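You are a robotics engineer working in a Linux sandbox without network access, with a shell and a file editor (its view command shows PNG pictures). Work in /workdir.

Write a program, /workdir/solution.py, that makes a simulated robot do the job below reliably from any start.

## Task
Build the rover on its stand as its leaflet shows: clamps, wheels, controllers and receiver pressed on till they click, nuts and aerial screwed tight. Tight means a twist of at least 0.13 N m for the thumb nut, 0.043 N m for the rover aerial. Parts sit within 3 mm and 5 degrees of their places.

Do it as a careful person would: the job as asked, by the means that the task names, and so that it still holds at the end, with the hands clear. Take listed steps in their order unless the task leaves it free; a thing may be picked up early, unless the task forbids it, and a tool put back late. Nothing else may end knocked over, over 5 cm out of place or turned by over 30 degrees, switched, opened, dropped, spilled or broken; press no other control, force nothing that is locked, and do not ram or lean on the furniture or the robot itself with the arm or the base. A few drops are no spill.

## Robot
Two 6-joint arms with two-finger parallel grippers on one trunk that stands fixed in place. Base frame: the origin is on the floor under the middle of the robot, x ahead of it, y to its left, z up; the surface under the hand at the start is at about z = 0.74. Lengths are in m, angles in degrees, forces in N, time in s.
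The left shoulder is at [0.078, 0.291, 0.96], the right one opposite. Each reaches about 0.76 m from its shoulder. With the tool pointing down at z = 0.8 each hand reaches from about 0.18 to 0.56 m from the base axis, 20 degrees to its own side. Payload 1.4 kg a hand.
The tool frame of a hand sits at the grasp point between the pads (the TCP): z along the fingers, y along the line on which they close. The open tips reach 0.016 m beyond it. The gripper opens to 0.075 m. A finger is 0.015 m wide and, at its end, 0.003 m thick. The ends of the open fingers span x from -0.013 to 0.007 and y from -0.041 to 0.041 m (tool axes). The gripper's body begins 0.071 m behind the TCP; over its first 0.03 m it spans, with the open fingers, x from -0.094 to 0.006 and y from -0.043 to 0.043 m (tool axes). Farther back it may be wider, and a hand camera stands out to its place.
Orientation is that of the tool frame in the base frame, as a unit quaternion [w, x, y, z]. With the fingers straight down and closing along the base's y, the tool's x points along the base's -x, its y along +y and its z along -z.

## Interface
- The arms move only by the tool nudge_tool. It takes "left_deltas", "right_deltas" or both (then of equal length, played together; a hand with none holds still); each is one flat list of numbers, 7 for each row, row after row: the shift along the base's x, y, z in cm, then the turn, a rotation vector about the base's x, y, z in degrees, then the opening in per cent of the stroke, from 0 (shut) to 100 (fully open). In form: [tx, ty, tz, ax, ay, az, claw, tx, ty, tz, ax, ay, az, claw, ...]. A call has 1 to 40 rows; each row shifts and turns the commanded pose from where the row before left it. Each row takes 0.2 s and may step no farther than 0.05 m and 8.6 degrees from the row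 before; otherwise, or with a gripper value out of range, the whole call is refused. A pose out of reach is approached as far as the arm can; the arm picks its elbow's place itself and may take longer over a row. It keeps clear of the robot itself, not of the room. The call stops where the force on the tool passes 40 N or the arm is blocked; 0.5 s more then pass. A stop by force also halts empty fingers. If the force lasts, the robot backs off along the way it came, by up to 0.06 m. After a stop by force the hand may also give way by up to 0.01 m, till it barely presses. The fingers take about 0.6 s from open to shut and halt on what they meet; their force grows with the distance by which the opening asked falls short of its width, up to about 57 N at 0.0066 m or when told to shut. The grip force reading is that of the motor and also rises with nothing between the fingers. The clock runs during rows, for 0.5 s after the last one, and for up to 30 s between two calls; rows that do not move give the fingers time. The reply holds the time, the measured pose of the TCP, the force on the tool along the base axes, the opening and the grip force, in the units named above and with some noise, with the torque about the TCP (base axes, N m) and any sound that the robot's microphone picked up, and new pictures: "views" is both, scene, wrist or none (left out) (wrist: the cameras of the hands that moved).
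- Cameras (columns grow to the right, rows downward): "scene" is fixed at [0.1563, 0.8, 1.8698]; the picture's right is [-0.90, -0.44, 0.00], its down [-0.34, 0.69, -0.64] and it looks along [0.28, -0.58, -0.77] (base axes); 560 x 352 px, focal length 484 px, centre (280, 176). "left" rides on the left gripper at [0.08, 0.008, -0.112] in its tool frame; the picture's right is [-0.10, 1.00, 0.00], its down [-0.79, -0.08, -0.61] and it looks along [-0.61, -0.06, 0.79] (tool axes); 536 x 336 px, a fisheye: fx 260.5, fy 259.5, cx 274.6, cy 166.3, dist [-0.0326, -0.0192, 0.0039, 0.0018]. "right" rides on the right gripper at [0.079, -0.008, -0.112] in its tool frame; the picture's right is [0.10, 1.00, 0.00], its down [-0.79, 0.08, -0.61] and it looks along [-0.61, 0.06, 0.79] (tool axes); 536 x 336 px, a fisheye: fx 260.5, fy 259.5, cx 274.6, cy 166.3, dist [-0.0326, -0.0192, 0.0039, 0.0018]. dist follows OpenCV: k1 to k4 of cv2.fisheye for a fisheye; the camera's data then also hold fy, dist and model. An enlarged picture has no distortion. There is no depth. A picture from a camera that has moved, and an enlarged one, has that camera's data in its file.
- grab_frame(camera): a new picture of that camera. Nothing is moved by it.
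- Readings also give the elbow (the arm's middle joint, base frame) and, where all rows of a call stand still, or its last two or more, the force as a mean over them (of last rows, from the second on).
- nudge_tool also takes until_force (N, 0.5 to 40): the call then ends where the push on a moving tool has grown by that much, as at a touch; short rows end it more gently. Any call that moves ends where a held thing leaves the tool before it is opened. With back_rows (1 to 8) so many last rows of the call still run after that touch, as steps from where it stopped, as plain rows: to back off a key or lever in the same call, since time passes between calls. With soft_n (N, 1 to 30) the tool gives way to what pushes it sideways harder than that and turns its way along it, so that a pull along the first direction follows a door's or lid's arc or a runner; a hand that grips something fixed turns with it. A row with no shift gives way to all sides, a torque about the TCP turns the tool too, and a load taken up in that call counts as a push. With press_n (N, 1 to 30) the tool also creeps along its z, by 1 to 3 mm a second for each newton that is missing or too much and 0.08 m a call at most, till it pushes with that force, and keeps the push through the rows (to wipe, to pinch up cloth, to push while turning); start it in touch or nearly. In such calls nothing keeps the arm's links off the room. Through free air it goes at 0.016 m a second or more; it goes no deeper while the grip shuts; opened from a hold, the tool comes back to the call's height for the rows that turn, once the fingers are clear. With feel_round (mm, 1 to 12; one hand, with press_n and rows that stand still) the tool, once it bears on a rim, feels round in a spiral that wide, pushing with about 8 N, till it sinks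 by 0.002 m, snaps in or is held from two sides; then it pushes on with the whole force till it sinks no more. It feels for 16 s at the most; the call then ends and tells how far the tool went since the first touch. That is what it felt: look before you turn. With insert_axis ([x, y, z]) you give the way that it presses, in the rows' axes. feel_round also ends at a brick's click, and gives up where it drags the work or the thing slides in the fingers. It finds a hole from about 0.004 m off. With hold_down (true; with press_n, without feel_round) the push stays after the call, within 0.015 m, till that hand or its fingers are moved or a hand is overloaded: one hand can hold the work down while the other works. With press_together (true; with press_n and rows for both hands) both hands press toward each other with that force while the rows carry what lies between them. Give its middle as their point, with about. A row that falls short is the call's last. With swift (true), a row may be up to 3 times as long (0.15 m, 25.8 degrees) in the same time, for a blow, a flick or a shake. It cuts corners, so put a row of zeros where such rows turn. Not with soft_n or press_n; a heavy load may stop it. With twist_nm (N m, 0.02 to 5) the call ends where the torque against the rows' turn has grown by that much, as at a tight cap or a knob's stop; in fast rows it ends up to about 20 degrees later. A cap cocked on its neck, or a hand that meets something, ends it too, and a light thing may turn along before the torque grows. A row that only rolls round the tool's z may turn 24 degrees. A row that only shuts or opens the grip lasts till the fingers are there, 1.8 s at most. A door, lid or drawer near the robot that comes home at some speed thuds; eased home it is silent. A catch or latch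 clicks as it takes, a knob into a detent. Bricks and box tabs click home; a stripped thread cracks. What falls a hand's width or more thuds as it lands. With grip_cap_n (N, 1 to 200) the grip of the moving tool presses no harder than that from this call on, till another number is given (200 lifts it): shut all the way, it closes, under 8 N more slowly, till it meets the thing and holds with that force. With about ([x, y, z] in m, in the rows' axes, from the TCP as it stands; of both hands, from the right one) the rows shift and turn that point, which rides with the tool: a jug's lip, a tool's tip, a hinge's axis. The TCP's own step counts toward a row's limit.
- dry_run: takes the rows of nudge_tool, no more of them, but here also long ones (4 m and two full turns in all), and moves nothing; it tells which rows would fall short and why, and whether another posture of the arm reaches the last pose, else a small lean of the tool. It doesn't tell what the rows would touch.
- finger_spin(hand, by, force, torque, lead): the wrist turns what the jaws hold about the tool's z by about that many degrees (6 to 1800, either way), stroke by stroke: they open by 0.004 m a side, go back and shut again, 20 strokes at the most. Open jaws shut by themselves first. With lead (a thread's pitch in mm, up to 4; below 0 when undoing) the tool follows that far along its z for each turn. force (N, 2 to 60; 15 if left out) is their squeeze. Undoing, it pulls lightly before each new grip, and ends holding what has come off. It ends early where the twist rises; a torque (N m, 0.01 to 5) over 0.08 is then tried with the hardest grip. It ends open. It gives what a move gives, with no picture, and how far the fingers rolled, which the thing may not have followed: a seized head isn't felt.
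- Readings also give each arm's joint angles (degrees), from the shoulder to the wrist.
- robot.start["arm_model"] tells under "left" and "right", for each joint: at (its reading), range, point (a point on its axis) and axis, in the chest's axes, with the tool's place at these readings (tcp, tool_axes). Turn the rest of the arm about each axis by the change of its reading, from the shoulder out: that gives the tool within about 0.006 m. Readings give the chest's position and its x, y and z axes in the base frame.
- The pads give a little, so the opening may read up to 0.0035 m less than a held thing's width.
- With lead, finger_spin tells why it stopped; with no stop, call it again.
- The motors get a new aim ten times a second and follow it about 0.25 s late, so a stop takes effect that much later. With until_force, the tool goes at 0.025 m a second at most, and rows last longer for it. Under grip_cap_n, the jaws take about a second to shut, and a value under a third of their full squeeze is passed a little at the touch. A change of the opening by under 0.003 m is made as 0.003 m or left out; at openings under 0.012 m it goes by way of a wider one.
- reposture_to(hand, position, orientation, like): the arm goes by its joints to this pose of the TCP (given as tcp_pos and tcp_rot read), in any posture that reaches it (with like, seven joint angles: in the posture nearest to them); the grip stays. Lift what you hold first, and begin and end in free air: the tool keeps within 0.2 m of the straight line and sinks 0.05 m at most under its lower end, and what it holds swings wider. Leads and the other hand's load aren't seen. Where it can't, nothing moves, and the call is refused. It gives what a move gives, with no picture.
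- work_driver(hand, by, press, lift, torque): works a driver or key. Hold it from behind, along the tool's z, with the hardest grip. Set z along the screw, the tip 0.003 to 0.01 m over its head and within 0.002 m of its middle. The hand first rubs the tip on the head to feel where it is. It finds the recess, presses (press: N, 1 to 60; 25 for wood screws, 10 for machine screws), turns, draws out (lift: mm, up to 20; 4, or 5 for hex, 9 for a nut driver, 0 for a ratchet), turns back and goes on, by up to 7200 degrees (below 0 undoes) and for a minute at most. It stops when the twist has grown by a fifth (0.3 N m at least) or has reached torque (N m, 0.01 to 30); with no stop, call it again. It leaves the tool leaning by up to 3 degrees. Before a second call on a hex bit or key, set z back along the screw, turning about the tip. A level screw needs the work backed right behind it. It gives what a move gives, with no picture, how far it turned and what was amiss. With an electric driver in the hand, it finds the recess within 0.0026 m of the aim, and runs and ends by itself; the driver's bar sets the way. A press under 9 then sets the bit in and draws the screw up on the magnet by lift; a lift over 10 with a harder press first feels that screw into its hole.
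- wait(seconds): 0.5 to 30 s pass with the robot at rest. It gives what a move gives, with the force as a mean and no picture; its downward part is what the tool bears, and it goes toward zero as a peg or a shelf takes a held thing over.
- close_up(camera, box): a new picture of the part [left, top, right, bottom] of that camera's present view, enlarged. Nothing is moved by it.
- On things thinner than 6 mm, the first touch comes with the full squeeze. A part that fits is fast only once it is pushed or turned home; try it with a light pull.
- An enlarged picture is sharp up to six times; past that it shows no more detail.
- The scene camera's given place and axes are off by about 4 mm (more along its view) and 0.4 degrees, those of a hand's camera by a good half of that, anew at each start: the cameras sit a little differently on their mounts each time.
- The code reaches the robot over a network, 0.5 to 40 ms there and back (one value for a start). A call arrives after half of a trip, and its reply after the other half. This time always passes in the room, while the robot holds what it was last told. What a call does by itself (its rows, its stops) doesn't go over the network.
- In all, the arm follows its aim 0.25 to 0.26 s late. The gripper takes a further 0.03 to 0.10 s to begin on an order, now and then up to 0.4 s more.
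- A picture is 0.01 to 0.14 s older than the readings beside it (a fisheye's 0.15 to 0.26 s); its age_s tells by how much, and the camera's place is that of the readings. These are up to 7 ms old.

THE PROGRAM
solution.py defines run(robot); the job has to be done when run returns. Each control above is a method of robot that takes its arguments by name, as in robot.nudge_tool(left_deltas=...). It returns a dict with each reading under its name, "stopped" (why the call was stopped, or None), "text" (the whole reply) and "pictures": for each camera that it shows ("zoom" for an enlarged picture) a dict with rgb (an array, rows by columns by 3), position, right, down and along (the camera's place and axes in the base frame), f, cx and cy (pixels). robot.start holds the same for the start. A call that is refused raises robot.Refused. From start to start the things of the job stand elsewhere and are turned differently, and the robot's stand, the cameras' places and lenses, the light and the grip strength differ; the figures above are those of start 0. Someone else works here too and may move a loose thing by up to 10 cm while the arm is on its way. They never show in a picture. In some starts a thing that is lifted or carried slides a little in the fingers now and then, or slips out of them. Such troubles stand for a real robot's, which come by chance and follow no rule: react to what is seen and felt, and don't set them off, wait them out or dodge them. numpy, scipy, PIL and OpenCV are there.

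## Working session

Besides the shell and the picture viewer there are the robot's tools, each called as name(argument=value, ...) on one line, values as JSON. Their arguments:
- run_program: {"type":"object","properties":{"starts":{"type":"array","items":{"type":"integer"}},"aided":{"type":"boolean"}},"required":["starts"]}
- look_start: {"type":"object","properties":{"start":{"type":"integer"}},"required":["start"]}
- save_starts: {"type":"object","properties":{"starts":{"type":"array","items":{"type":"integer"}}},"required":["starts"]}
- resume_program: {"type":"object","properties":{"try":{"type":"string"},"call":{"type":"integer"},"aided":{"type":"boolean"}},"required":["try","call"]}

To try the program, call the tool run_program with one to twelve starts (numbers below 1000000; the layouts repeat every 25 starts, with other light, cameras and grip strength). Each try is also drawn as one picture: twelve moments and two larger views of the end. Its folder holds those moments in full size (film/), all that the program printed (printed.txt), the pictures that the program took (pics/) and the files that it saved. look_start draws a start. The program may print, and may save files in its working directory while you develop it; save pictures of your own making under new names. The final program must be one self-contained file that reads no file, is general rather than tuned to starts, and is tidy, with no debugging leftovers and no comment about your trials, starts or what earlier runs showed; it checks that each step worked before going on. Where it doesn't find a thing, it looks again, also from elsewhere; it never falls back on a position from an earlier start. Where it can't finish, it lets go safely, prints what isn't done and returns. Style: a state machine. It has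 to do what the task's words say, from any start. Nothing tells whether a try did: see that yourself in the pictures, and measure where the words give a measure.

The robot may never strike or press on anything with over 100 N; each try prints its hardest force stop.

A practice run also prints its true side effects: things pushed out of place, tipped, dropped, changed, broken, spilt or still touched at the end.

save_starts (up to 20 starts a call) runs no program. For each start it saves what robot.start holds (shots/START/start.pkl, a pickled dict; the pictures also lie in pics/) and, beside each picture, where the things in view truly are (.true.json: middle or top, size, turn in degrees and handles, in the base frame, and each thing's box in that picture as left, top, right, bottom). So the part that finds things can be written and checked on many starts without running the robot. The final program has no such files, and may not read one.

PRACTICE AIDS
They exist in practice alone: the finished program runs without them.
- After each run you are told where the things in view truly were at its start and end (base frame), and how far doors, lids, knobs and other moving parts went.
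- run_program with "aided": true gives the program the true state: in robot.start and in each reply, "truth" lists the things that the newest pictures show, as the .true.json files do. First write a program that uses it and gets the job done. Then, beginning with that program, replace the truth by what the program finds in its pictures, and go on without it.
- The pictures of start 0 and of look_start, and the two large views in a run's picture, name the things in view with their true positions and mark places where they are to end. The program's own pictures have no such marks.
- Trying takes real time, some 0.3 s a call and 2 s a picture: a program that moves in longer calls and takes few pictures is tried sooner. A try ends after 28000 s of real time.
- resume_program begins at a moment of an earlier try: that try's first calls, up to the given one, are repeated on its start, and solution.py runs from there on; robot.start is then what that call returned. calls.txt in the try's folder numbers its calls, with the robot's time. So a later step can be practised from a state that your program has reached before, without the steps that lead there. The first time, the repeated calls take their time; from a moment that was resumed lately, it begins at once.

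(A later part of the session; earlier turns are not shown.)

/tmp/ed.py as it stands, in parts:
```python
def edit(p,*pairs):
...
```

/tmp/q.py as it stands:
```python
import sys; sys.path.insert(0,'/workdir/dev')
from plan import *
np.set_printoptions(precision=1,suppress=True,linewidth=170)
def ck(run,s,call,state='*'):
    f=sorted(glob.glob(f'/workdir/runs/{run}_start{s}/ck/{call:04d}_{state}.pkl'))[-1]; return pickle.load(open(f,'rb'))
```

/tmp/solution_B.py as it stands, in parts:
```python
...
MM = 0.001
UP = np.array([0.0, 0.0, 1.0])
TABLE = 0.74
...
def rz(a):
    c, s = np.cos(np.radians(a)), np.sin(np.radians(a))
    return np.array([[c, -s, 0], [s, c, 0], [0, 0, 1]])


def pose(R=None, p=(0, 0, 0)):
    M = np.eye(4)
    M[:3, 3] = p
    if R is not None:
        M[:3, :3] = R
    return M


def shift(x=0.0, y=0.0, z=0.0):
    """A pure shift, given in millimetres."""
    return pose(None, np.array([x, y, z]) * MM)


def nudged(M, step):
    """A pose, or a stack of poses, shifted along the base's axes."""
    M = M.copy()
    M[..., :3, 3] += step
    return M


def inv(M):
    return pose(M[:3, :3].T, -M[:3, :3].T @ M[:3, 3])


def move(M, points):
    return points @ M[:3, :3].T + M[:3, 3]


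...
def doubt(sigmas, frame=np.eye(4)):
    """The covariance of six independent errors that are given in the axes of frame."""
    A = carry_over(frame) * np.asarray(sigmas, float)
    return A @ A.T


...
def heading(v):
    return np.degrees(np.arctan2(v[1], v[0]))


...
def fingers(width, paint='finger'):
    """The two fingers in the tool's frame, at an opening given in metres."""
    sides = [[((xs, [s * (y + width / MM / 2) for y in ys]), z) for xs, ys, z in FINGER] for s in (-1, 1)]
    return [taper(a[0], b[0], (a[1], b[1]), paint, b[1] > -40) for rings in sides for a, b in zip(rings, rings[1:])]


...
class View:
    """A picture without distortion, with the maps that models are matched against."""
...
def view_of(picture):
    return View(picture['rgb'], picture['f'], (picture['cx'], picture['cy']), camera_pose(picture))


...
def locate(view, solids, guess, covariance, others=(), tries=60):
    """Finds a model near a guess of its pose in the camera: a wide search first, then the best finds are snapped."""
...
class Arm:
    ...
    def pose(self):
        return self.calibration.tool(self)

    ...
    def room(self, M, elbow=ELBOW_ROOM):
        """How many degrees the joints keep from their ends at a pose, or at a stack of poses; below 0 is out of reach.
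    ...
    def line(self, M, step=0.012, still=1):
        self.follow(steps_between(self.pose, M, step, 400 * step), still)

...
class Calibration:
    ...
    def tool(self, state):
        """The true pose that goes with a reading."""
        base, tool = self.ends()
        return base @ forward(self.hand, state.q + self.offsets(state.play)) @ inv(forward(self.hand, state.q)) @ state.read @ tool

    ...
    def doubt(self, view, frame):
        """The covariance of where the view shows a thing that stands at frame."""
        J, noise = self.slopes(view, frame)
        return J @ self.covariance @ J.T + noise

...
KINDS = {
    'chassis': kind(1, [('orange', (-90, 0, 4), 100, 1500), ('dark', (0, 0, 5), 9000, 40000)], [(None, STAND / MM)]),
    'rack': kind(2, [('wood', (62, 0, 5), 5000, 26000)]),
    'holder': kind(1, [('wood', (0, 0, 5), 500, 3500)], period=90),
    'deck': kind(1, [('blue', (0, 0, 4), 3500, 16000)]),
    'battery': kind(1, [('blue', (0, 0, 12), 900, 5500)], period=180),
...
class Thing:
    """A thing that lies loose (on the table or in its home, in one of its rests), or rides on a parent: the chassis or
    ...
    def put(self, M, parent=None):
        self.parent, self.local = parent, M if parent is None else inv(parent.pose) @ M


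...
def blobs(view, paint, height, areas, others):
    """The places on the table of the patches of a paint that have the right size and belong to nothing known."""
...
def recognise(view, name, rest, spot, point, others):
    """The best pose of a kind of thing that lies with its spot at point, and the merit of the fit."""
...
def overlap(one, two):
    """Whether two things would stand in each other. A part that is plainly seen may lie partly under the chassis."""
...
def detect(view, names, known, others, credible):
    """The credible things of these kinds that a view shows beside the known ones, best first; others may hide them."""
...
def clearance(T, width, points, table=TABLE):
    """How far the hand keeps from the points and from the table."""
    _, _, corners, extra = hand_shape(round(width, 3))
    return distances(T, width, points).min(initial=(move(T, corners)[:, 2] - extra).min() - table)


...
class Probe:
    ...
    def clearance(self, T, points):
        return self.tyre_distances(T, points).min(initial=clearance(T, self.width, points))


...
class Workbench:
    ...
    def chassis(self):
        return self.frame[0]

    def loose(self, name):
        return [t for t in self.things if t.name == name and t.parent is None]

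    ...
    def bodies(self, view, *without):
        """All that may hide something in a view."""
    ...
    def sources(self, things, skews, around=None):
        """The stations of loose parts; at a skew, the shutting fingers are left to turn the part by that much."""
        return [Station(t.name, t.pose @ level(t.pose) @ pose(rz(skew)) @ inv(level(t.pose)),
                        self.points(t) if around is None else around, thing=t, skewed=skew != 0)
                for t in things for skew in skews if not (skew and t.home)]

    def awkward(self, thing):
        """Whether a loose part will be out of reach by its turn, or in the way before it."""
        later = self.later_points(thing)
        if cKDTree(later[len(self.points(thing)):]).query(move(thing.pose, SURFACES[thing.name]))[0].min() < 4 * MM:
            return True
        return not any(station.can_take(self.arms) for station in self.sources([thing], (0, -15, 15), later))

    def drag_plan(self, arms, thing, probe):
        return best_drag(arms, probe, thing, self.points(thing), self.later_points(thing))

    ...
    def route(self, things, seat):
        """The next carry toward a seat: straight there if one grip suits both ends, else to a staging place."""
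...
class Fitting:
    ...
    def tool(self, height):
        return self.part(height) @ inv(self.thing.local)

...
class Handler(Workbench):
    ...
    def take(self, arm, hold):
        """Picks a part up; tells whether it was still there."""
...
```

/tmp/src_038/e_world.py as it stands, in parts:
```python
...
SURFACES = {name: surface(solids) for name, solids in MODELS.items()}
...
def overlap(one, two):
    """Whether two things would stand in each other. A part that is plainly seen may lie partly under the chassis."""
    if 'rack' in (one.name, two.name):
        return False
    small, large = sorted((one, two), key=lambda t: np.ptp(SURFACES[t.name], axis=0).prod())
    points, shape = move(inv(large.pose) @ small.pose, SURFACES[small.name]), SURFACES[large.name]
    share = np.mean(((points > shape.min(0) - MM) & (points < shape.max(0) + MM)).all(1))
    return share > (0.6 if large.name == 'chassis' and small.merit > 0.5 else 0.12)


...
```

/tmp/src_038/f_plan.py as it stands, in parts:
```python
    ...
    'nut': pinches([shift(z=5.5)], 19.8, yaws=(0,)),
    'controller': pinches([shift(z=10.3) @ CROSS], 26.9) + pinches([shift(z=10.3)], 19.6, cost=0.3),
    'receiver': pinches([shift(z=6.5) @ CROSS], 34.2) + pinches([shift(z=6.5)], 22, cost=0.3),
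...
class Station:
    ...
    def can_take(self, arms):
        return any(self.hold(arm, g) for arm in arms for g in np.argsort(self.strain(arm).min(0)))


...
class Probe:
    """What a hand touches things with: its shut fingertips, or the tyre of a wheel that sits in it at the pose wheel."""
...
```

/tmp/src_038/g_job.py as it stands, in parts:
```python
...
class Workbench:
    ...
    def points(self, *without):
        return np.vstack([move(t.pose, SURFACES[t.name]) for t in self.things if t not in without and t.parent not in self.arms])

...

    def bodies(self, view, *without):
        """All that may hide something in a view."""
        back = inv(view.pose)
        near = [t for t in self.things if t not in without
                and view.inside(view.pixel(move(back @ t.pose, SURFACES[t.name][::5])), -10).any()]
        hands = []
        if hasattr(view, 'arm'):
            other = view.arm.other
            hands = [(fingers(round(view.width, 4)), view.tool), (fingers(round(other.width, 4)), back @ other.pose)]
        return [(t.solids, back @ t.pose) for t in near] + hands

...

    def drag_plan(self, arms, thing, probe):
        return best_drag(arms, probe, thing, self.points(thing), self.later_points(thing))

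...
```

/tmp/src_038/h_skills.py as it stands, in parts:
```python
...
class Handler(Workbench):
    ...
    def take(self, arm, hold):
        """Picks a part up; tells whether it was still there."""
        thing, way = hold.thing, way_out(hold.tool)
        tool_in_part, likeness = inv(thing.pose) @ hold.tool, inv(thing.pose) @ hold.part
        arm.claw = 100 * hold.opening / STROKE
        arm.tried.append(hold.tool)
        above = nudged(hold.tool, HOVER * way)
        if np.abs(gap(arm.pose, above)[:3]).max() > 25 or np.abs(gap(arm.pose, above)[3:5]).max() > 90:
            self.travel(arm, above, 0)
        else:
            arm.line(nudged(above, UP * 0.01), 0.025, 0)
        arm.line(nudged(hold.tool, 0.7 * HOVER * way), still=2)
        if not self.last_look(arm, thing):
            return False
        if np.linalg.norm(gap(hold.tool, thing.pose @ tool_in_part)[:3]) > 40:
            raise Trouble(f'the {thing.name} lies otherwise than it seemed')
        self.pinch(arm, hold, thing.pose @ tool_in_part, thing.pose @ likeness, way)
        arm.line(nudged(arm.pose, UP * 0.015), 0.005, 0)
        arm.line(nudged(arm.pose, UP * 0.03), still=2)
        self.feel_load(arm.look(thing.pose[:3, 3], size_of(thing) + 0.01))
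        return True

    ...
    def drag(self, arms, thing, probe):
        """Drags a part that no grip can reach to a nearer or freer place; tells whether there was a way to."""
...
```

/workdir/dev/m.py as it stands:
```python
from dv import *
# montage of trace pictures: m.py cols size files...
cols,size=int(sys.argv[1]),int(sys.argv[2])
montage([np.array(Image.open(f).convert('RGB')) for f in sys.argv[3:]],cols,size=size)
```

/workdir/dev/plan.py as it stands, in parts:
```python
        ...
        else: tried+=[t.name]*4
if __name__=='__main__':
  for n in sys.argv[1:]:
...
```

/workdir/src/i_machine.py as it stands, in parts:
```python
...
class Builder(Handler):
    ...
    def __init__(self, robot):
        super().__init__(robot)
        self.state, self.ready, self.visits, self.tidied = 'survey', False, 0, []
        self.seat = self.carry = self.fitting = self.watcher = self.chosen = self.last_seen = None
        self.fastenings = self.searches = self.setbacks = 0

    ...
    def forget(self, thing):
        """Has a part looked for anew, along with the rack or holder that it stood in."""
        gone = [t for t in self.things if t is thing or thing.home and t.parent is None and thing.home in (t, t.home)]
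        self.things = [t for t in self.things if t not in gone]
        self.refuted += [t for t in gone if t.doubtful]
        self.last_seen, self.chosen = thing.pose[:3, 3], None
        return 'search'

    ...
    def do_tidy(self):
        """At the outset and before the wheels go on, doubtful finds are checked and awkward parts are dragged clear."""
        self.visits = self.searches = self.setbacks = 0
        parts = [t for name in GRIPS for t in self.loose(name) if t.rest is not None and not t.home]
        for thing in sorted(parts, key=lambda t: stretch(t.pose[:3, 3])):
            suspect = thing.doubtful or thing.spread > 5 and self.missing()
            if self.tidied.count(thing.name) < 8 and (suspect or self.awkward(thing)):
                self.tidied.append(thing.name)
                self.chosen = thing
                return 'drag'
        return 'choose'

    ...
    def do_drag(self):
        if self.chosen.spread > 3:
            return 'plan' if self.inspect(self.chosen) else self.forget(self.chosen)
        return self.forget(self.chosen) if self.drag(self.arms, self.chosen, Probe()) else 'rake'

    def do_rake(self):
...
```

```bash
cd /workdir; cat > /tmp/t20.py <<'EOF'
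exec(open('/tmp/q.py').read())
import time,json
def setup(run,s,call,state,name,old,new,yaw=None):
    w=ck(run,s,call,state)
    t=min(w.loose(name),key=lambda t:np.linalg.norm(t.pose[:2,3]-old))
    M=t.pose.copy(); M[:2,3]+=np.array(new)-np.array(old); t.put(M); t.spread=2
    return w,t
def report(w,t,seat):
    print(t.name,(t.pose-w.chassis.pose)[:3,3]/MM, 'share', np.mean([1]))
    print(' overlap',[(o.name) for o in w.things if o is not t and overlap(t,o)],'merit',t.merit)
    t0=time.time(); r=w.route([t],seat); print(' route',r and (r.arm.hand,r.staged,r.cost,np.degrees(np.arccos(-r.take.tool[2,2]))),round(time.time()-t0,1))
    t0=time.time(); p=w.drag_plan(w.arms,t,Probe()); print(' drag',p and (p[0].hand,p[2],(p[1][-1]-p[1][0])[:3,3]/MM,np.degrees(np.arccos(-p[1][0][2,2]))),round(time.time()-t0,1))
if __name__=='__main__':
    w,t=setup('036',112,268,'check','clamp',(0.409,-0.126),(0.467,-0.078)); report(w,t,w.seats[5])
    w,t=setup('036',118,58,'tidy','controller',(0.474,0.015),(0.499,-0.036)); report(w,t,w.seats[5]) if 0 else None
    print((t.pose-w.chassis.pose)[:3,3]/MM, w.awkward(t))
    t0=time.time(); p=w.drag_plan(w.arms,t,Probe()); print(' drag',p and (p[0].hand,p[2],(p[1][-1]-p[1][0])[:3,3]/MM,np.degrees(np.arccos(-p[1][0][2,2]))),round(time.time()-t0,1))
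    print([s.can_take(w.arms) for s in w.sources([t],(0,-15,15,-30,30))])
EOF
timeout 200 python /tmp/t20.py; sed -n 12,70p src/f_plan.py; sed -n 115,184p src/f_plan.py
```

```text
clamp [-83.1 -51.7 -26.9] share 1.0
 overlap [] merit 0.6846384976264873
 route ('right', True, np.float64(0.7685042431725935), np.float64(29.74910940144908)) 3.8
 drag ('right', 0.0, array([-86.9,  23.3,   0. ]), np.float64(49.24172593276385)) 20.4
[-53.   36.5 -32.6] True
 drag None 105.3
[False, False, False, False, False]


def pinches(sites, width, leans=LEANS, cost=0.0, yaws=(0, 180)):
    """Ways to pinch a lying part. A site has the closing line as its y, and its origin where the fingertips end."""
    found = []
    for site, lean, yaw in itertools.product(sites, leans, yaws):
        R, a = tool_axes(yaw, lean), np.radians(abs(lean))
        M = site @ pose(R, UP * (5 * np.cos(a) + 6 * np.sin(a)) * MM - R @ PAD)
        found.append(SimpleNamespace(pose=M, width=width * MM, cost=cost + abs(lean - 15) / 100))
    return found


def about_x(height, angle):
    return shift(z=height) @ pose(rx(angle))


def shaft_pinches():
    """Pinches of a motor's shaft, each as near to the collar as the outline of the fingers allows."""
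    grips = pinches([about_x(9.9, roll) @ shift(z=-5.5) for roll in range(-40, 50, 10)], 5, range(-30, 31, 10))
    for grip in grips:
        x, y, z = move(grip.pose, FINGER_FACE).T / MM
        grip.pose = shift(20.3 - x[np.hypot(y, z - 9.9) < 4].min()) @ grip.pose
    return grips


CROSS = pose(rz(90))
GRIPS = {
    'motor': shaft_pinches()
    + pinches([about_x(9.9, roll) @ shift(-13, 0, -3) for roll in range(-30, 31, 10)], 20, range(-30, 51, 10), 0.5)
    + pinches([shift(-8, 0, 5) @ CROSS], 41.1, cost=1),
    'clamp': pinches([shift(x, -4.4, 2.5) for x in (-32, -26, -16, 16, 26, 32)], 8.8, range(-35, 51, 5)),
    'wheel': pinches([shift(x, 0, 36) for x in (-8, 0, 8)], 19.8),
    'battery': pinches([shift(0, 0, 8)], 35) + pinches([shift(x, 0, 8) for x in (-22, 22)], 35, cost=1)
    + pinches([shift(0, 0, 8) @ CROSS], 70.3, cost=2),
    'deck': pinches([shift(0, 0, 1.8)], 52) + pinches([shift(x, 0, 1.8) for x in (-30, 30)], 52, cost=0.5)
    + pinches([shift(x, 0, 1.8) for x in (-65, 65)], 52, cost=1.5),
    'nut': pinches([shift(z=5.5)], 19.8, yaws=(0,)),
    'controller': pinches([shift(z=10.3) @ CROSS], 26.9) + pinches([shift(z=10.3)], 19.6, cost=0.3),
    'receiver': pinches([shift(z=6.5) @ CROSS], 34.2) + pinches([shift(z=6.5)], 22, cost=0.3),
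    'aerial': pinches([shift(z=15)], 12.6, yaws=(0,)) + pinches([shift(-2.5, 0, 12)], 12.6, range(35, 56, 5), 2, (0,)),
}
TURNS = {'motor': 4, 'clamp': 2, 'battery': 2, 'controller': 2, 'nut': 24, 'aerial': 24}


@functools.lru_cache
def likenesses(name):
    """The turns of a part that leave it looking the same."""
    n = TURNS.get(name, 1)
    return np.array([pose(rz(360 * k / n)) for k in range(n)])


@functools.lru_cache
def grip_poses(name):
    """The tool's pose in the part's frame, for each likeness and grip."""
    return likenesses(name)[:, None] @ inv(KINDS[name].rests[0]) @ np.array([grip.pose for grip in GRIPS[name]])


def way_out(T):
    """The direction in which open fingers come to and leave the tool pose T."""
    def strain(self, arm):
        """For each likeness and grip, the arm's strain; where it cannot get there, it is infinite."""
        if arm not in self.known:
            T = self.tools
            room = np.minimum(arm.room(T), arm.room(nudged(T, HOVER * way_out(T))) + 1)
            lowest = (T[..., 2, :3] @ hand_shape(0.01)[2].T - hand_shape(0.01)[3]).min(-1) + T[..., 2, 3]
            cost = np.where((room > 1) & (lowest > self.table), arm.strain(T, room), np.inf)
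            self.known[arm] = np.maximum(cost, np.roll(cost, FIRST_TURN // 15, 0)) if self.turning else cost
        return self.known[arm]

    def space(self, v, g):
        """The widest opening that there is room for, and the cost of how tight it is; or None."""
        if (v, g) not in self.known:
            T, width = self.tools[v, g], GRIPS[self.name][g].width
            around = self.around[np.abs(self.around - T[:3, 3] + 0.09 * T[:3, 2]).max(1) < 0.15]
            points, self.known[v, g] = np.vstack([around, self.own]), None
            shut = [(nudged(T, d * (UP if self.way_in is None else self.way_in)), width, around) for d in (0, 0.012)]
            for slack, cost in self.slacks:
                opening, least = min(width + 2 * slack * MM, STROKE), 2.5 * MM
                for trial in shut + [(nudged(T, d * way_out(T)), opening, points) for d in (0, 0.01, 0.025, HOVER)]:
                    least = min(least, clearance(*trial, self.table)) if least > 0.6 * MM else least
                if least > 0.6 * MM:
                    self.known[v, g] = opening, cost + 0.5 * (2.5 - least / MM)
                    break
        return self.known[v, g]

    def hold(self, arm, g):
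        """The best way for the arm to have grip g here, or None."""
        strain = self.strain(arm)[:, g]
        for v in np.argsort(strain)[:min(np.isfinite(strain).sum(), 10)]:
            if self.space(v, g) and wrist_clear(arm, self.tools[v, g], self.around):
                opening, cost = self.space(v, g)
                return SimpleNamespace(thing=self.thing, tool=self.tools[v, g], part=self.pose @ likenesses(self.name)[v],
                                       width=GRIPS[self.name][g].width, opening=opening, cost=cost + strain[v])
        return None

    def can_take(self, arms):
        return any(self.hold(arm, g) for arm in arms for g in np.argsort(self.strain(arm).min(0)))


def cheapest(options):
    return min((option for option in options if option), key=lambda option: option.cost, default=None)


def hopes(arms, sources, targets):
    """For each way to pair them, the least that each grip can cost, going by the arms' reach alone."""
    own = np.array([grip.cost for grip in GRIPS[sources[0].name]])
    return [(own + source.strain(arm).min(0) + target.strain(arm).min(0), arm, source, target)
            for arm, source, target in itertools.product(arms, sources, targets)]


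def hope(arms, sources, targets):
    return min(costs.min() for costs, *_ in hopes(arms, sources, targets))


def best_carry(arms, sources, targets):
    """The best way for one arm to carry a part from one of the sources to one of the targets, or None."""
    options = [(cost, g, *pair) for costs, *pair in hopes(arms, sources, targets) for g, cost in enumerate(costs)]
    best = None
    for least, g, arm, source, target in sorted(options, key=lambda option: option[0]):
        if least >= (best.cost - 0.1 if best else np.inf):
            break
        leave = target.hold(arm, g)
        take = leave and source.hold(arm, g)
        if take:
            cost = GRIPS[source.name][g].cost + take.cost + leave.cost
            best = cheapest([best, SimpleNamespace(arm=arm, take=take, leave=leave, cost=cost, staged=False)])
    return best
```

```bash
cd /workdir; cat runs/039_start312/pics/330_zoom.json | head -c 600; echo; cat > /tmp/t21.py <<'EOF'
exec(open('/tmp/q.py').read())
import time,json
from PIL import Image
def load(r,n,w):
    f=f'/workdir/runs/{r}/pics/{n:03d}_zoom'; d=json.load(open(f+'.json')); d['rgb']=np.array(Image.open(f+'.png').convert('RGB'))
    v=view_of(d); scene=d['position'][2]>1.5
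    if not scene:
        fit=locate(v,w.chassis.solids,inv(v.pose)@w.chassis.pose,doubt([3,3,3,12,12,8]),w.bodies(v,w.chassis) if 0 else [],250)
        v.pose=w.chassis.pose@inv(fit.pose); print(n,'chassis',round(fit.found,2))
    return v
def probe(w,v,name,true):
    others=w.bodies(v)
    for (paint,spot,*areas),rest in itertools.product(KINDS[name].signs,KINDS[name].rests):
        spot=np.array(spot)*MM
        for point in blobs(v,paint,TABLE+move(rest,spot)[2],(5,areas[1]),others):
            if np.linalg.norm(point[:2]-true)<0.06:
                t=Thing(name,*recognise(v,name,rest,spot,point,others),rest)
                print('  ',paint,'blob',(point[:2]-true)/MM,'fit',(t.pose[:2,3]-true)/MM,round(heading(t.pose[:,0])),'merit',round(t.merit,2),'overlap',[o.name for o in w.things if overlap(t,o)])
    print('   detect',[(t.name,(t.pose[:2,3]-true)/MM,round(t.merit,2)) for t in detect(v,[name],w.things,others,w.credible)])
if __name__=='__main__':
    w=ck('036',112,268,'check'); t=min(w.loose('clamp'),key=lambda t:np.linalg.norm(t.pose[:2,3]-(0.409,-0.126))); w.things.remove(t)
    for n in (330,343,345,348,369,470,472):
        try: probe(w,load('039_start312',n,w),'clamp',np.array([0.467,-0.078]))
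        except FileNotFoundError: pass
    w=ck('036',118,58,'tidy'); t=min(w.loose('controller'),key=lambda t:np.linalg.norm(t.pose[:2,3]-(0.474,0.015))); w.things.remove(t)
    for n in (91,135,178):
        probe(w,load('039_start318',n,w),'controller',np.array([0.499,-0.036]))
EOF
timeout 300 python /tmp/t21.py
```

```text
{"position": [0.2642, -0.2187, 0.9935], "right": [-0.5599, 0.8286, 0.0036], "down": [0.4436, 0.2959, 0.846], "along": [0.6998, 0.4753, -0.5331], "f": 371.5, "cx": 260.1, "cy": 343.3, "age_s": 0.208}
330 chassis 0.6
   orange blob [-2.3 -0.3] fit [-2.7 -4.9] 168 merit 0.64 overlap ['chassis']
   orange blob [-4.1 34.9] fit [-1.2 15.9] -4 merit 0.2 overlap ['chassis']
   detect []
343 chassis 0.53
   orange blob [-1.  0.] fit [-2.3 -4.7] 168 merit 0.66 overlap ['chassis']
   orange blob [-2.5 33.1] fit [-1.4 12.6] 4 merit 0.27 overlap ['chassis']
   orange blob [ 9.5 49.3] fit [-467.   78.] 0 merit 0.0 overlap []
   detect []
345 chassis 0.65
   orange blob [-5.4 -0.6] fit [-1.1  3.5] -13 merit 0.82 overlap ['chassis']
   orange blob [-9.1 30.4] fit [14.3 40.7] -102 merit 0.23 overlap ['chassis']
   orange blob [-11.   41.6] fit [-0.9 34. ] 84 merit 0.22 overlap ['chassis']
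   detect [('clamp', array([190.1, 316.9]), 0.48)]
348 chassis 0.73
   detect []
369 chassis 0.71
   orange blob [-24.2   3.6] fit [-9.2  6.2] -12 merit 0.45 overlap ['chassis']
   orange blob [-8.7 44.8] fit [-6.9 24.3] 25 merit 0.17 overlap ['chassis']
   detect [('clamp', array([192.2, 319.4]), 0.8)]
470 chassis 0.55
   orange blob [-0.7  0.2] fit [-2.1 -4.4] 168 merit 0.66 overlap ['chassis']
   orange blob [-5.1 35.5] fit [-1.1 16.7] -4 merit 0.26 overlap ['chassis']
   orange blob [ 4.7 31.2] fit [-1.8  8.5] -2 merit 0.28 overlap ['chassis']
   detect [('clamp', array([231.7,  74.8]), 0.29)]
472 chassis 0.65
   orange blob [-5.6 -0.3] fit [-1.3  3.8] -13 merit 0.83 overlap ['chassis']
   orange blob [-11.4  38.2] fit [ 1.3 31.7] -89 merit 0.18 overlap ['chassis']
   detect [('clamp', array([194.9,  76.3]), 0.32)]
91 chassis 0.55
   red blob [-9.3  2.4] fit [-4.2 -6.3] 98 merit 0.46 overlap ['chassis']
   detect []
135 chassis 0.71
   red blob [-7.5  5.2] fit [-3.7 -7.9] 90 merit 0.63 overlap ['chassis']
   detect []
178 chassis 0.59
   red blob [-6.9  3.7] fit [-1.6 -2.6] -1 merit 0.56 overlap ['chassis']
   detect []
```

```bash
cd /workdir/dev; cat > /tmp/e3.py <<'EOF'
from ed import edit
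edit('e_world.py',
("A part that is plainly seen may lie partly under the chassis.","A part that is plainly seen may lie under the chassis."),
("""    share = np.mean(((points > shape.min(0) - MM) & (points < shape.max(0) + MM)).all(1))
    return share > (0.6 if large.name == 'chassis' and small.merit > 0.5 else 0.12)
""","""    if large.name == 'chassis' and small.merit > 0.5:
        return np.any([(points @ s.normals.T < s.offsets).all(1) for s in large.solids], axis=0).mean() > 0.3
    return ((points > shape.min(0) - MM) & (points < shape.max(0) + MM)).all(1).mean() > 0.12
"""))
edit('g_job.py',
("""    def bodies(self, view, *without):
""","""    def covered(self, thing, way=np.zeros(3)):
        \"\"\"Whether the rover overhangs a part from the table, or would after a shift.\"\"\"
        rover = np.vstack([move(t.pose, SURFACES[t.name]) for t in self.things if self.chassis in (t, t.parent)])
        shape = move(thing.pose, SURFACES[thing.name]) + way
        return thing.rest is not None and cKDTree(rover[:, :2]).query(shape[:, :2])[0].min() < 3 * MM

    def bodies(self, view, *without):
"""),
("""    def drag_plan(self, arms, thing, probe):
""","""    def way_from_under(self, arm):
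        \"\"\"The level shift that best takes a gripped part out from under the rover, past all that stands round it.\"\"\"
        around, shape = self.points(), move(arm.load.pose, SURFACES[arm.load.name])[::3]
        near, ways = cKDTree(around), [d * rz(a)[:, 0] for d in (0.015, 0.03, 0.05, 0.08) for a in range(0, 360, 15)]

        def ease(way):
            rooms = [min(near.query(shape + k * way)[0].min(), clearance(nudged(arm.pose, k * way), arm.width, around), 4 * MM)
                     for k in (0.2, 0.4, 0.6, 0.8, 1)]
            return min(rooms) + np.mean(rooms) - 0.02 * np.linalg.norm(way) + MM * min(arm.room(nudged(arm.pose, way)), 0)

        return max((way for way in ways if not self.covered(arm.load, 0.8 * way)), key=ease, default=np.zeros(3))

    def drag_plan(self, arms, thing, probe):
"""))
edit('h_skills.py',
("""        arm.line(nudged(arm.pose, UP * 0.015), 0.005, 0)
        arm.line(nudged(arm.pose, UP * 0.03), still=2)
""","""        if self.covered(thing):
            say('   UNDER', self.way_from_under(arm) / MM)  #dev
            arm.line(nudged(arm.pose, self.way_from_under(arm) + UP * 4 * MM), 0.005, 0)
        arm.line(nudged(arm.pose, UP * 0.015), 0.005, 0)
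        arm.line(nudged(arm.pose, UP * 0.03), still=2)
"""))
edit('i_machine.py',
("        self.state, self.ready, self.visits, self.tidied = 'survey', False, 0, []\n",
 "        self.state, self.ready, self.visits, self.tidied, self.stranded = 'survey', False, 0, [], []\n"),
("if t.rest is not None and not t.home]\n        for thing in sorted(parts","if t.rest is not None and not t.home and t not in self.stranded]\n        for thing in sorted(parts"),
("""        return self.forget(self.chosen) if self.drag(self.arms, self.chosen, Probe()) else 'rake'
""","""        if self.drag(self.arms, self.chosen, Probe()):
            return self.forget(self.chosen)
        if not self.covered(self.chosen):
            return 'rake'
        print(f'The {self.chosen.name} lies under the rover, where no finger gets to it.')
        self.stranded.append(self.chosen)
        return 'tidy' if not self.seat else self.forget(self.chosen) if self.searches < 2 else 'finish'
"""))
EOF
PYTHONPATH=. python /tmp/e3.py; cd /workdir; cat > /tmp/t22.py <<'EOF'
exec(open('/tmp/q.py').read())
import time,random
random.seed(int(sys.argv[1])); t0=time.time(); n=0
runs=sorted(glob.glob('/workdir/runs/03[46]_start*'))
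names=['clamp','motor','nut','controller','receiver','battery','wheel','aerial','holder']
while time.time()-t0<100:
    r=random.choice(runs); cks=sorted(glob.glob(r+'/ck/*.pkl'))
    if n%6==0:
        f=random.choice(glob.glob(r+'/overview*.pkl')); k=1 if f.endswith('overview.pkl') else None
        if k is None: continue
        w=pickle.load(open(cks[1],'rb')); v=View(*pickle.load(open(f,'rb')))
    else:
        f=random.choice(sorted(glob.glob(r+'/tr/*_round.pkl'))+sorted(glob.glob(r+'/tr/*_chassis.pkl'))[:16]); call=int(f.split('/')[-1][:4])
        w=pickle.load(open([c for c in cks if int(c.split('/')[-1][:4])<=max(call,58)][-1],'rb'))
        if not w.frame: continue
        t=pickle.load(open(f,'rb')); v=View(t['rgb'],t['f'],t['centre'],t['pose'])
        if f.endswith('chassis.pkl'): v.pose=w.chassis.pose@inv(t['fit'])
    if not w.frame: continue
    n+=1
    others=w.bodies(v)+([(fingers(round(t['width'],4)),t['tool'])] if 'overview' not in f else [])
    for name in names:
        for (paint,spot,*areas),rest in itertools.product(KINDS[name].signs,KINDS[name].rests):
            spot=np.array(spot)*MM
            for point in blobs(v,paint,TABLE+move(rest,spot)[2],areas,others):
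                if (np.abs(point-w.chassis.pose[:3,3])[:2]<(0.125,0.085)).all():
                    th=Thing(name,*recognise(v,name,rest,spot,point,others),rest)
                    if th.merit>0.25 and w.covered(th) and not any(overlap(th,o) for o in w.things if o is not w.chassis): print(f[14:],name,round(th.merit,2),(th.pose-w.chassis.pose)[:2,3]/MM,flush=True)
print('views',n)
EOF
(timeout 150 python /tmp/t22.py 1 > /tmp/o1.txt 2>&1 &  timeout 150 python /tmp/t22.py 2 > /tmp/o2.txt 2>&1; wait); cat /tmp/o1.txt /tmp/o2.txt
```

```text
034_start104/overview.pkl aerial 0.56 [86.6 56. ]
034_start104/overview.pkl aerial 0.65 [ 2.4 40.4]
034_start104/overview.pkl holder 0.27 [-78.1  -4.9]
034_start108/tr/0023_chassis.pkl aerial 0.39 [-44.   31.5]
034_start108/tr/0023_chassis.pkl aerial 0.27 [84.9 44.8]
034_start108/tr/0023_chassis.pkl aerial 0.39 [-87.6  35.7]
036_start113/tr/0049_chassis.pkl aerial 0.34 [-82.4  46.3]
036_start113/tr/0049_chassis.pkl aerial 0.28 [-79.9  49.8]
036_start113/tr/0045_chassis.pkl aerial 0.37 [-108.3  -50. ]
036_start113/tr/0045_chassis.pkl aerial 0.32 [-77.9  27.3]
036_start113/tr/0045_chassis.pkl holder 0.25 [-75.5   8.3]
036_start118/overview.pkl receiver 0.31 [ -4.5 -60.8]
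036_start121/tr/0048_chassis.pkl holder 0.25 [-77.5   4.1]
034_start108/tr/0033_chassis.pkl aerial 0.46 [-85.3  55.7]
034_start108/tr/0033_chassis.pkl aerial 0.32 [ 9.4 57. ]
034_start108/tr/0033_chassis.pkl aerial 0.63 [79.6 41.7]
036_start117/tr/0101_round.pkl aerial 0.27 [ 43.5 -52.9]
036_start117/tr/0101_round.pkl aerial 0.74 [ -8.6 -47.5]
036_start117/tr/0101_round.pkl aerial 0.42 [ 85.8 -47.2]
034_start116/tr/0071_round.pkl aerial 0.31 [-88.  -49.8]
034_start116/tr/0071_round.pkl aerial 0.44 [-36.9 -55.2]
034_start116/tr/0071_round.pkl aerial 0.28 [  4.5 -62.2]
034_start116/tr/0071_round.pkl holder 0.25 [  9.3 -41.6]
034_start100/tr/0076_round.pkl receiver 0.5 [65.8 26.3]
034_start100/tr/0076_round.pkl aerial 0.4 [-58.5  41.9]
034_start100/tr/0076_round.pkl aerial 0.53 [45.9 48.6]
034_start100/tr/0076_round.pkl aerial 0.4 [-93.7  35.7]
034_start100/tr/0076_round.pkl aerial 0.36 [82.  46.4]
034_start100/tr/0076_round.pkl holder 0.34 [ 2.9 39.4]
036_start119/overview.pkl receiver 0.32 [58.7 41.5]
036_start119/overview.pkl aerial 0.36 [52.5 49.6]
036_start119/overview.pkl aerial 0.37 [-61.1  47.5]
036_start119/overview.pkl aerial 0.4 [103.6  29.8]
036_start119/overview.pkl aerial 0.34 [-96.9  48.9]
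036_start110/tr/0508_round.pkl aerial 0.39 [-84.  -47.5]
036_start110/tr/0508_round.pkl aerial 0.3 [ 34. -61.]
036_start110/tr/0508_round.pkl aerial 0.41 [-93.1 -49. ]
036_start110/tr/0508_round.pkl aerial 0.27 [  8.7 -64.5]
036_start110/tr/0508_round.pkl aerial 0.59 [ 85.6 -48.7]
036_start111/tr/0057_round.pkl aerial 0.33 [-86.3 -59.5]
036_start111/tr/0057_round.pkl aerial 0.45 [-17.2 -53.3]
036_start111/tr/0057_round.pkl holder 0.3 [-77.6  -1. ]
036_start111/tr/0057_round.pkl holder 0.32 [ 20.7 -39.6]
036_start114/tr/0024_chassis.pkl aerial 0.34 [-20.9  25.1]
036_start112/tr/0045_chassis.pkl aerial 0.29 [ 34.2 -59.4]
036_start115/tr/0037_chassis.pkl receiver 0.31 [79.9 31.6]
036_start115/tr/0037_chassis.pkl receiver 0.26 [-16.7  53.3]
036_start115/tr/0037_chassis.pkl aerial 0.26 [-60.6  47.6]
036_start115/tr/0037_chassis.pkl holder 0.25 [-77.3  -5.1]
036_start115/tr/0037_chassis.pkl holder 0.25 [ 4.2 33.1]
034_start99/overview.pkl receiver 0.34 [55.4 43. ]
034_start99/overview.pkl receiver 0.32 [-64.2  30.9]
034_start99/overview.pkl aerial 0.4 [63.8 48.1]
034_start99/overview.pkl aerial 0.38 [-59.   47.5]
034_start99/overview.pkl aerial 0.35 [85.7 50. ]
034_start99/overview.pkl aerial 0.25 [-98.6  36.3]
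034_start99/overview.pkl holder 0.27 [-77.2  -5. ]
036_start112/tr/0027_chassis.pkl receiver 0.3 [-52.7  31.3]
036_start112/tr/0027_chassis.pkl aerial 0.42 [-21.9  32.3]
036_start112/tr/0027_chassis.pkl holder 0.25 [-77.1  -4.9]
036_start115/tr/0028_chassis.pkl aerial 0.27 [-85.5  55.5]
036_start115/tr/0028_chassis.pkl aerial 0.43 [-102.9   33.4]
036_start115/tr/0028_chassis.pkl holder 0.31 [-4.8 40.2]
034_start105/tr/0054_chassis.pkl aerial 0.43 [ -4.6 -48.8]
034_start105/tr/0054_chassis.pkl aerial 0.26 [ 43.8 -57.2]
034_start105/tr/0054_chassis.pkl holder 0.28 [ 12.7 -42.1]
034_start103/tr/0039_chassis.pkl receiver 0.35 [-92.4 -16.5]
034_start103/tr/0039_chassis.pkl receiver 0.31 [  1.6 -58.6]
034_start103/tr/0039_chassis.pkl aerial 0.32 [-99.5 -41.8]
034_start103/tr/0039_chassis.pkl holder 0.25 [ -3.8 -38.5]
036_start123/tr/0045_chassis.pkl aerial 0.28 [-22.7 -49.1]
036_start114/tr/0042_chassis.pkl aerial 0.27 [-53.6 -48.4]
034_start109/tr/0027_chassis.pkl aerial 0.26 [-88.5  21.2]
036_start117/overview.pkl receiver 0.32 [53.5 42.7]
036_start117/overview.pkl receiver 0.28 [-80.7 -26.1]
036_start117/overview.pkl aerial 0.41 [62.8 46.7]
036_start117/overview.pkl aerial 0.34 [-60.5  46.4]
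036_start117/overview.pkl aerial 0.44 [85.4 36.2]
036_start117/overview.pkl aerial 0.49 [-60.7  46.4]
036_start117/overview.pkl holder 0.27 [-76.7  -5. ]
036_start117/tr/0072_round.pkl receiver 0.4 [-69.3 -41.2]
036_start117/tr/0072_round.pkl aerial 0.39 [-88.6 -46.5]
036_start117/tr/0072_round.pkl aerial 0.34 [-88.6  28.2]
036_start117/tr/0072_round.pkl aerial 0.46 [-81.1 -51.9]
036_start113/tr/0031_chassis.pkl aerial 0.33 [-53.2  46.6]
036_start123/tr/0051_chassis.pkl aerial 0.31 [ 16.7 -56.5]
036_start123/tr/0051_chassis.pkl aerial 0.53 [-72.  -48.3]
036_start120/overview.pkl receiver 0.25 [52.3 42.6]
036_start120/overview.pkl aerial 0.33 [48.1 46.5]
036_start120/overview.pkl aerial 0.29 [-61.   47.9]
036_start120/overview.pkl aerial 0.38 [76.5 41.8]
036_start120/overview.pkl aerial 0.33 [-17.1  57. ]
036_start121/tr/0041_chassis.pkl aerial 0.25 [-30.1 -54.9]
034_start102/tr/0052_chassis.pkl aerial 0.26 [-88.  -56.7]
034_start102/tr/0052_chassis.pkl aerial 0.52 [-39.1 -47.7]
034_start102/tr/0052_chassis.pkl aerial 0.26 [-101.5    0.3]
036_start120/tr/0060_chassis.pkl aerial 0.39 [-55.  -55.6]
views 41
034_start101/overview.pkl aerial 0.29 [64.  47.5]
034_start101/overview.pkl aerial 0.39 [-56.5  43.4]
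034_start101/overview.pkl aerial 0.38 [89.2 50.9]
034_start101/overview.pkl aerial 0.42 [-94.7  50.4]
034_start101/overview.pkl holder 0.27 [-77.9  -3.1]
034_start102/tr/0045_chassis.pkl aerial 0.26 [-40.5 -56.1]
034_start102/tr/0045_chassis.pkl aerial 0.47 [ -0.  -55.1]
034_start105/tr/0025_chassis.pkl receiver 0.33 [61.  42.7]
034_start105/tr/0025_chassis.pkl holder 0.3 [-76.5  -4.4]
034_start108/tr/0030_chassis.pkl aerial 0.25 [-67.9  54.5]
034_start108/tr/0030_chassis.pkl aerial 0.34 [-22.3  35.1]
034_start108/tr/0030_chassis.pkl holder 0.28 [-77.2  -2.7]
034_start108/tr/0030_chassis.pkl holder 0.28 [-4.5 38.4]
036_start118/tr/0086_round.pkl aerial 0.28 [-59.3 -48.4]
036_start118/tr/0086_round.pkl aerial 0.26 [ -2.4 -61.8]
036_start118/tr/0086_round.pkl aerial 0.34 [-58.3 -53.2]
036_start118/tr/0086_round.pkl aerial 0.3 [ 10.9 -56.7]
036_start118/tr/0086_round.pkl holder 0.29 [-77.9  -1.2]
036_start118/tr/0086_round.pkl holder 0.29 [ -0.7 -39.1]
036_start117/tr/0020_chassis.pkl receiver 0.31 [58.4 41.1]
036_start117/tr/0020_chassis.pkl aerial 0.31 [43.4 48.1]
036_start117/tr/0020_chassis.pkl aerial 0.53 [-44.6  31.5]
036_start117/tr/0020_chassis.pkl aerial 0.28 [86.6 46.1]
036_start111/overview.pkl aerial 0.5 [62.5 47.2]
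036_start111/overview.pkl aerial 0.34 [-56.2  40.1]
036_start111/overview.pkl aerial 0.41 [85.2 51. ]
036_start111/overview.pkl aerial 0.46 [-93.   31.3]
036_start111/overview.pkl aerial 0.49 [11.3 56.6]
036_start111/overview.pkl holder 0.28 [-78.    0.8]
036_start123/tr/0055_chassis.pkl receiver 0.31 [ -3.7 -63. ]
036_start123/tr/0055_chassis.pkl aerial 0.31 [ 48.7 -49.3]
036_start123/tr/0055_chassis.pkl aerial 0.49 [-46.6 -36.1]
036_start123/tr/0055_chassis.pkl aerial 0.62 [ 85.6 -46.9]
036_start123/tr/0055_chassis.pkl aerial 0.43 [-72.7 -47.3]
036_start114/tr/0037_chassis.pkl receiver 0.36 [-92.9 -16.1]
036_start114/tr/0037_chassis.pkl receiver 0.32 [  2.1 -57.9]
036_start114/tr/0037_chassis.pkl aerial 0.39 [-77.8 -22.2]
036_start114/tr/0037_chassis.pkl aerial 0.51 [-124.7  -37.5]
036_start115/tr/0055_chassis.pkl receiver 0.3 [ -4.1 -62.6]
036_start115/tr/0055_chassis.pkl aerial 0.37 [-55.8 -36.8]
036_start115/tr/0055_chassis.pkl aerial 0.55 [ 85.1 -46.9]
036_start115/tr/0055_chassis.pkl aerial 0.59 [-90.3 -47.4]
036_start114/tr/0026_chassis.pkl aerial 0.27 [-61.7  48.3]
036_start114/tr/0026_chassis.pkl aerial 0.42 [-3.9 51.2]
036_start114/tr/0026_chassis.pkl aerial 0.26 [82.1 49.8]
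034_start101/tr/0067_round.pkl aerial 0.33 [-63.5 -47.2]
034_start101/tr/0067_round.pkl aerial 0.42 [-53.4 -55.9]
034_start101/tr/0067_round.pkl holder 0.31 [-80.    1.3]
034_start99/overview.pkl receiver 0.34 [55.4 43. ]
034_start99/overview.pkl receiver 0.32 [-64.2  30.9]
034_start99/overview.pkl aerial 0.4 [63.8 48.1]
034_start99/overview.pkl aerial 0.38 [-59.   47.5]
034_start99/overview.pkl aerial 0.35 [85.7 50. ]
034_start99/overview.pkl aerial 0.25 [-98.6  36.3]
034_start99/overview.pkl holder 0.27 [-77.2  -5. ]
034_start116/tr/0043_chassis.pkl receiver 0.31 [-78.   35.1]
034_start116/tr/0043_chassis.pkl receiver 0.26 [-77.6  36.7]
034_start116/tr/0043_chassis.pkl aerial 0.29 [-45.8 -56.8]
034_start116/tr/0043_chassis.pkl aerial 0.53 [-17.9 -60.4]
036_start111/tr/0052_chassis.pkl receiver 0.29 [ -5.7 -62. ]
036_start111/tr/0052_chassis.pkl aerial 0.31 [-61.1 -45.7]
036_start111/tr/0052_chassis.pkl aerial 0.41 [-84.2 -30.1]
036_start111/tr/0052_chassis.pkl aerial 0.57 [-93.  -44.7]
036_start111/tr/0052_chassis.pkl aerial 0.61 [ 85.  -47.6]
036_start111/tr/0052_chassis.pkl aerial 0.26 [-93.7  32.8]
034_start105/tr/0047_chassis.pkl receiver 0.26 [  6.1 -49.3]
034_start105/tr/0047_chassis.pkl holder 0.29 [-87.3  -2. ]
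034_start105/tr/0021_chassis.pkl receiver 0.26 [-9.2 50.9]
Traceback (most recent call last):
  File "/tmp/t22.py", line 13, in <module>
    f=random.choice(sorted(glob.glob(r+'/tr/*_round.pkl'))+sorted(glob.glob(r+'/tr/*_chassis.pkl'))[:16]); call=int(f.split('/')[-1][:4])
IndexError: Cannot choose from an empty sequence
```

```bash
cd /workdir; cmp solution.py /tmp/solution_B.py && echo "solution.py is the validated build"; wc solution.py; ls; cat /tmp/m.py; echo ------; cat /tmp/m2.py; echo -----; cat /tmp/e3.py
```

```text
solution.py is the validated build
  2560  16972 133497 solution.py
dev
pics
runs
shots
solution.py
src
start0
import glob,re,sys
from PIL import Image,ImageDraw
runs=sorted(glob.glob(f'/workdir/runs/{sys.argv[1]}_start*'))
S=400
sheet=Image.new('RGB',(S*4,S*3))
for i,r in enumerate(runs):
    fs=sorted(glob.glob(r+'/pics/*_zoom.png'),key=lambda f:int(f.split('/')[-1].split('_')[0]))
    im=Image.open(fs[-1]).convert('RGB'); im.thumbnail((S,S)); im=im.resize((S,int(S*im.height/im.width)))
    ImageDraw.Draw(im).text((4,4),r[-3:]+' '+fs[-1].split('/')[-1],fill=(255,255,0))
    sheet.paste(im,(i%4*S,i//4*S))
sheet.save('/tmp/a.png')
------
import glob,re,sys,json
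import numpy as np
from PIL import Image,ImageDraw
runs=sorted(glob.glob(f'/workdir/runs/{sys.argv[1]}_start*'))
S=400
sheet=Image.new('RGB',(S*4,S*3))
ch=eval(sys.argv[2])
for i,r in enumerate(runs):
    fs=sorted(glob.glob(r+'/pics/*_zoom.png'),key=lambda f:int(f.split('/')[-1].split('_')[0]))
    p=np.array([ch[i][0]-0.0715,ch[i][1],0.817]); best=None
    for f in fs[::-1][:40]:
        d=json.load(open(f[:-4]+'.json')); im=Image.open(f)
        q=p-np.array(d['position']); z=q@np.array(d['along'])
        if z<0.03: continue
        u=d['cx']+d['f']*(q@np.array(d['right']))/z; v=d['cy']+d['f']*(q@np.array(d['down']))/z
        if abs(u/im.width-.5)<.2 and abs(v/im.height-.5)<.2 and z<0.3: best=(f,u,v,d['f']*0.05/z); break
    if not best: print('none',r); continue
    f,u,v,h=best
    im=Image.open(f).convert('RGB').crop((int(u-h),int(v-h),int(u+h),int(v+h))).resize((S,S))
    ImageDraw.Draw(im).text((4,4),r[-3:]+' '+f.split('/')[-1],fill=(255,255,0))
    sheet.paste(im,(i%4*S,i//4*S))
sheet.save('/tmp/a.png')
-----
from ed import edit
edit('e_world.py',
("A part that is plainly seen may lie partly under the chassis.","A part that is plainly seen may lie under the chassis."),
("""    share = np.mean(((points > shape.min(0) - MM) & (points < shape.max(0) + MM)).all(1))
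    return share > (0.6 if large.name == 'chassis' and small.merit > 0.5 else 0.12)
""","""    if large.name == 'chassis' and small.merit > 0.5:
        return np.any([(points @ s.normals.T < s.offsets).all(1) for s in large.solids], axis=0).mean() > 0.3
    return ((points > shape.min(0) - MM) & (points < shape.max(0) + MM)).all(1).mean() > 0.12
"""))
edit('g_job.py',
("""    def bodies(self, view, *without):
""","""    def covered(self, thing, way=np.zeros(3)):
        \"\"\"Whether the rover overhangs a part from the table, or would after a shift.\"\"\"
        rover = np.vstack([move(t.pose, SURFACES[t.name]) for t in self.things if self.chassis in (t, t.parent)])
        shape = move(thing.pose, SURFACES[thing.name]) + way
        return thing.rest is not None and cKDTree(rover[:, :2]).query(shape[:, :2])[0].min() < 3 * MM

    def bodies(self, view, *without):
"""),
("""    def drag_plan(self, arms, thing, probe):
""","""    def way_from_under(self, arm):
        \"\"\"The level shift that best takes a gripped part out from under the rover, past all that stands round it.\"\"\"
        around, shape = self.points(), move(arm.load.pose, SURFACES[arm.load.name])[::3]
        near, ways = cKDTree(around), [d * rz(a)[:, 0] for d in (0.015, 0.03, 0.05, 0.08) for a in range(0, 360, 15)]

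        def ease(way):
            rooms = [min(near.query(shape + k * way)[0].min(), clearance(nudged(arm.pose, k * way), arm.width, around), 4 * MM)
                     for k in (0.2, 0.4, 0.6, 0.8, 1)]
            return min(rooms) + np.mean(rooms) - 0.02 * np.linalg.norm(way) + MM * min(arm.room(nudged(arm.pose, way)), 0)

        return max((way for way in ways if not self.covered(arm.load, 0.8 * way)), key=ease, default=np.zeros(3))

    def drag_plan(self, arms, thing, probe):
"""))
edit('h_skills.py',
("""        arm.line(nudged(arm.pose, UP * 0.015), 0.005, 0)
        arm.line(nudged(arm.pose, UP * 0.03), still=2)
""","""        if self.covered(thing):
            say('   UNDER', self.way_from_under(arm) / MM)  #dev
            arm.line(nudged(arm.pose, self.way_from_under(arm) + UP * 4 * MM), 0.005, 0)
        arm.line(nudged(arm.pose, UP * 0.015), 0.005, 0)
        arm.line(nudged(arm.pose, UP * 0.03), still=2)
"""))
edit('i_machine.py',
("        self.state, self.ready, self.visits, self.tidied = 'survey', False, 0, []\n",
 "        self.state, self.ready, self.visits, self.tidied, self.stranded = 'survey', False, 0, [], []\n"),
("if t.rest is not None and not t.home]\n        for thing in sorted(parts","if t.rest is not None and not t.home and t not in self.stranded]\n        for thing in sorted(parts"),
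("""        return self.forget(self.chosen) if self.drag(self.arms, self.chosen, Probe()) else 'rake'
""","""        if self.drag(self.arms, self.chosen, Probe()):
            return self.forget(self.chosen)
        if not self.covered(self.chosen):
            return 'rake'
        print(f'The {self.chosen.name} lies under the rover, where no finger gets to it.')
        self.stranded.append(self.chosen)
        return 'tidy' if not self.seat else self.forget(self.chosen) if self.searches < 2 else 'finish'
"""))
```

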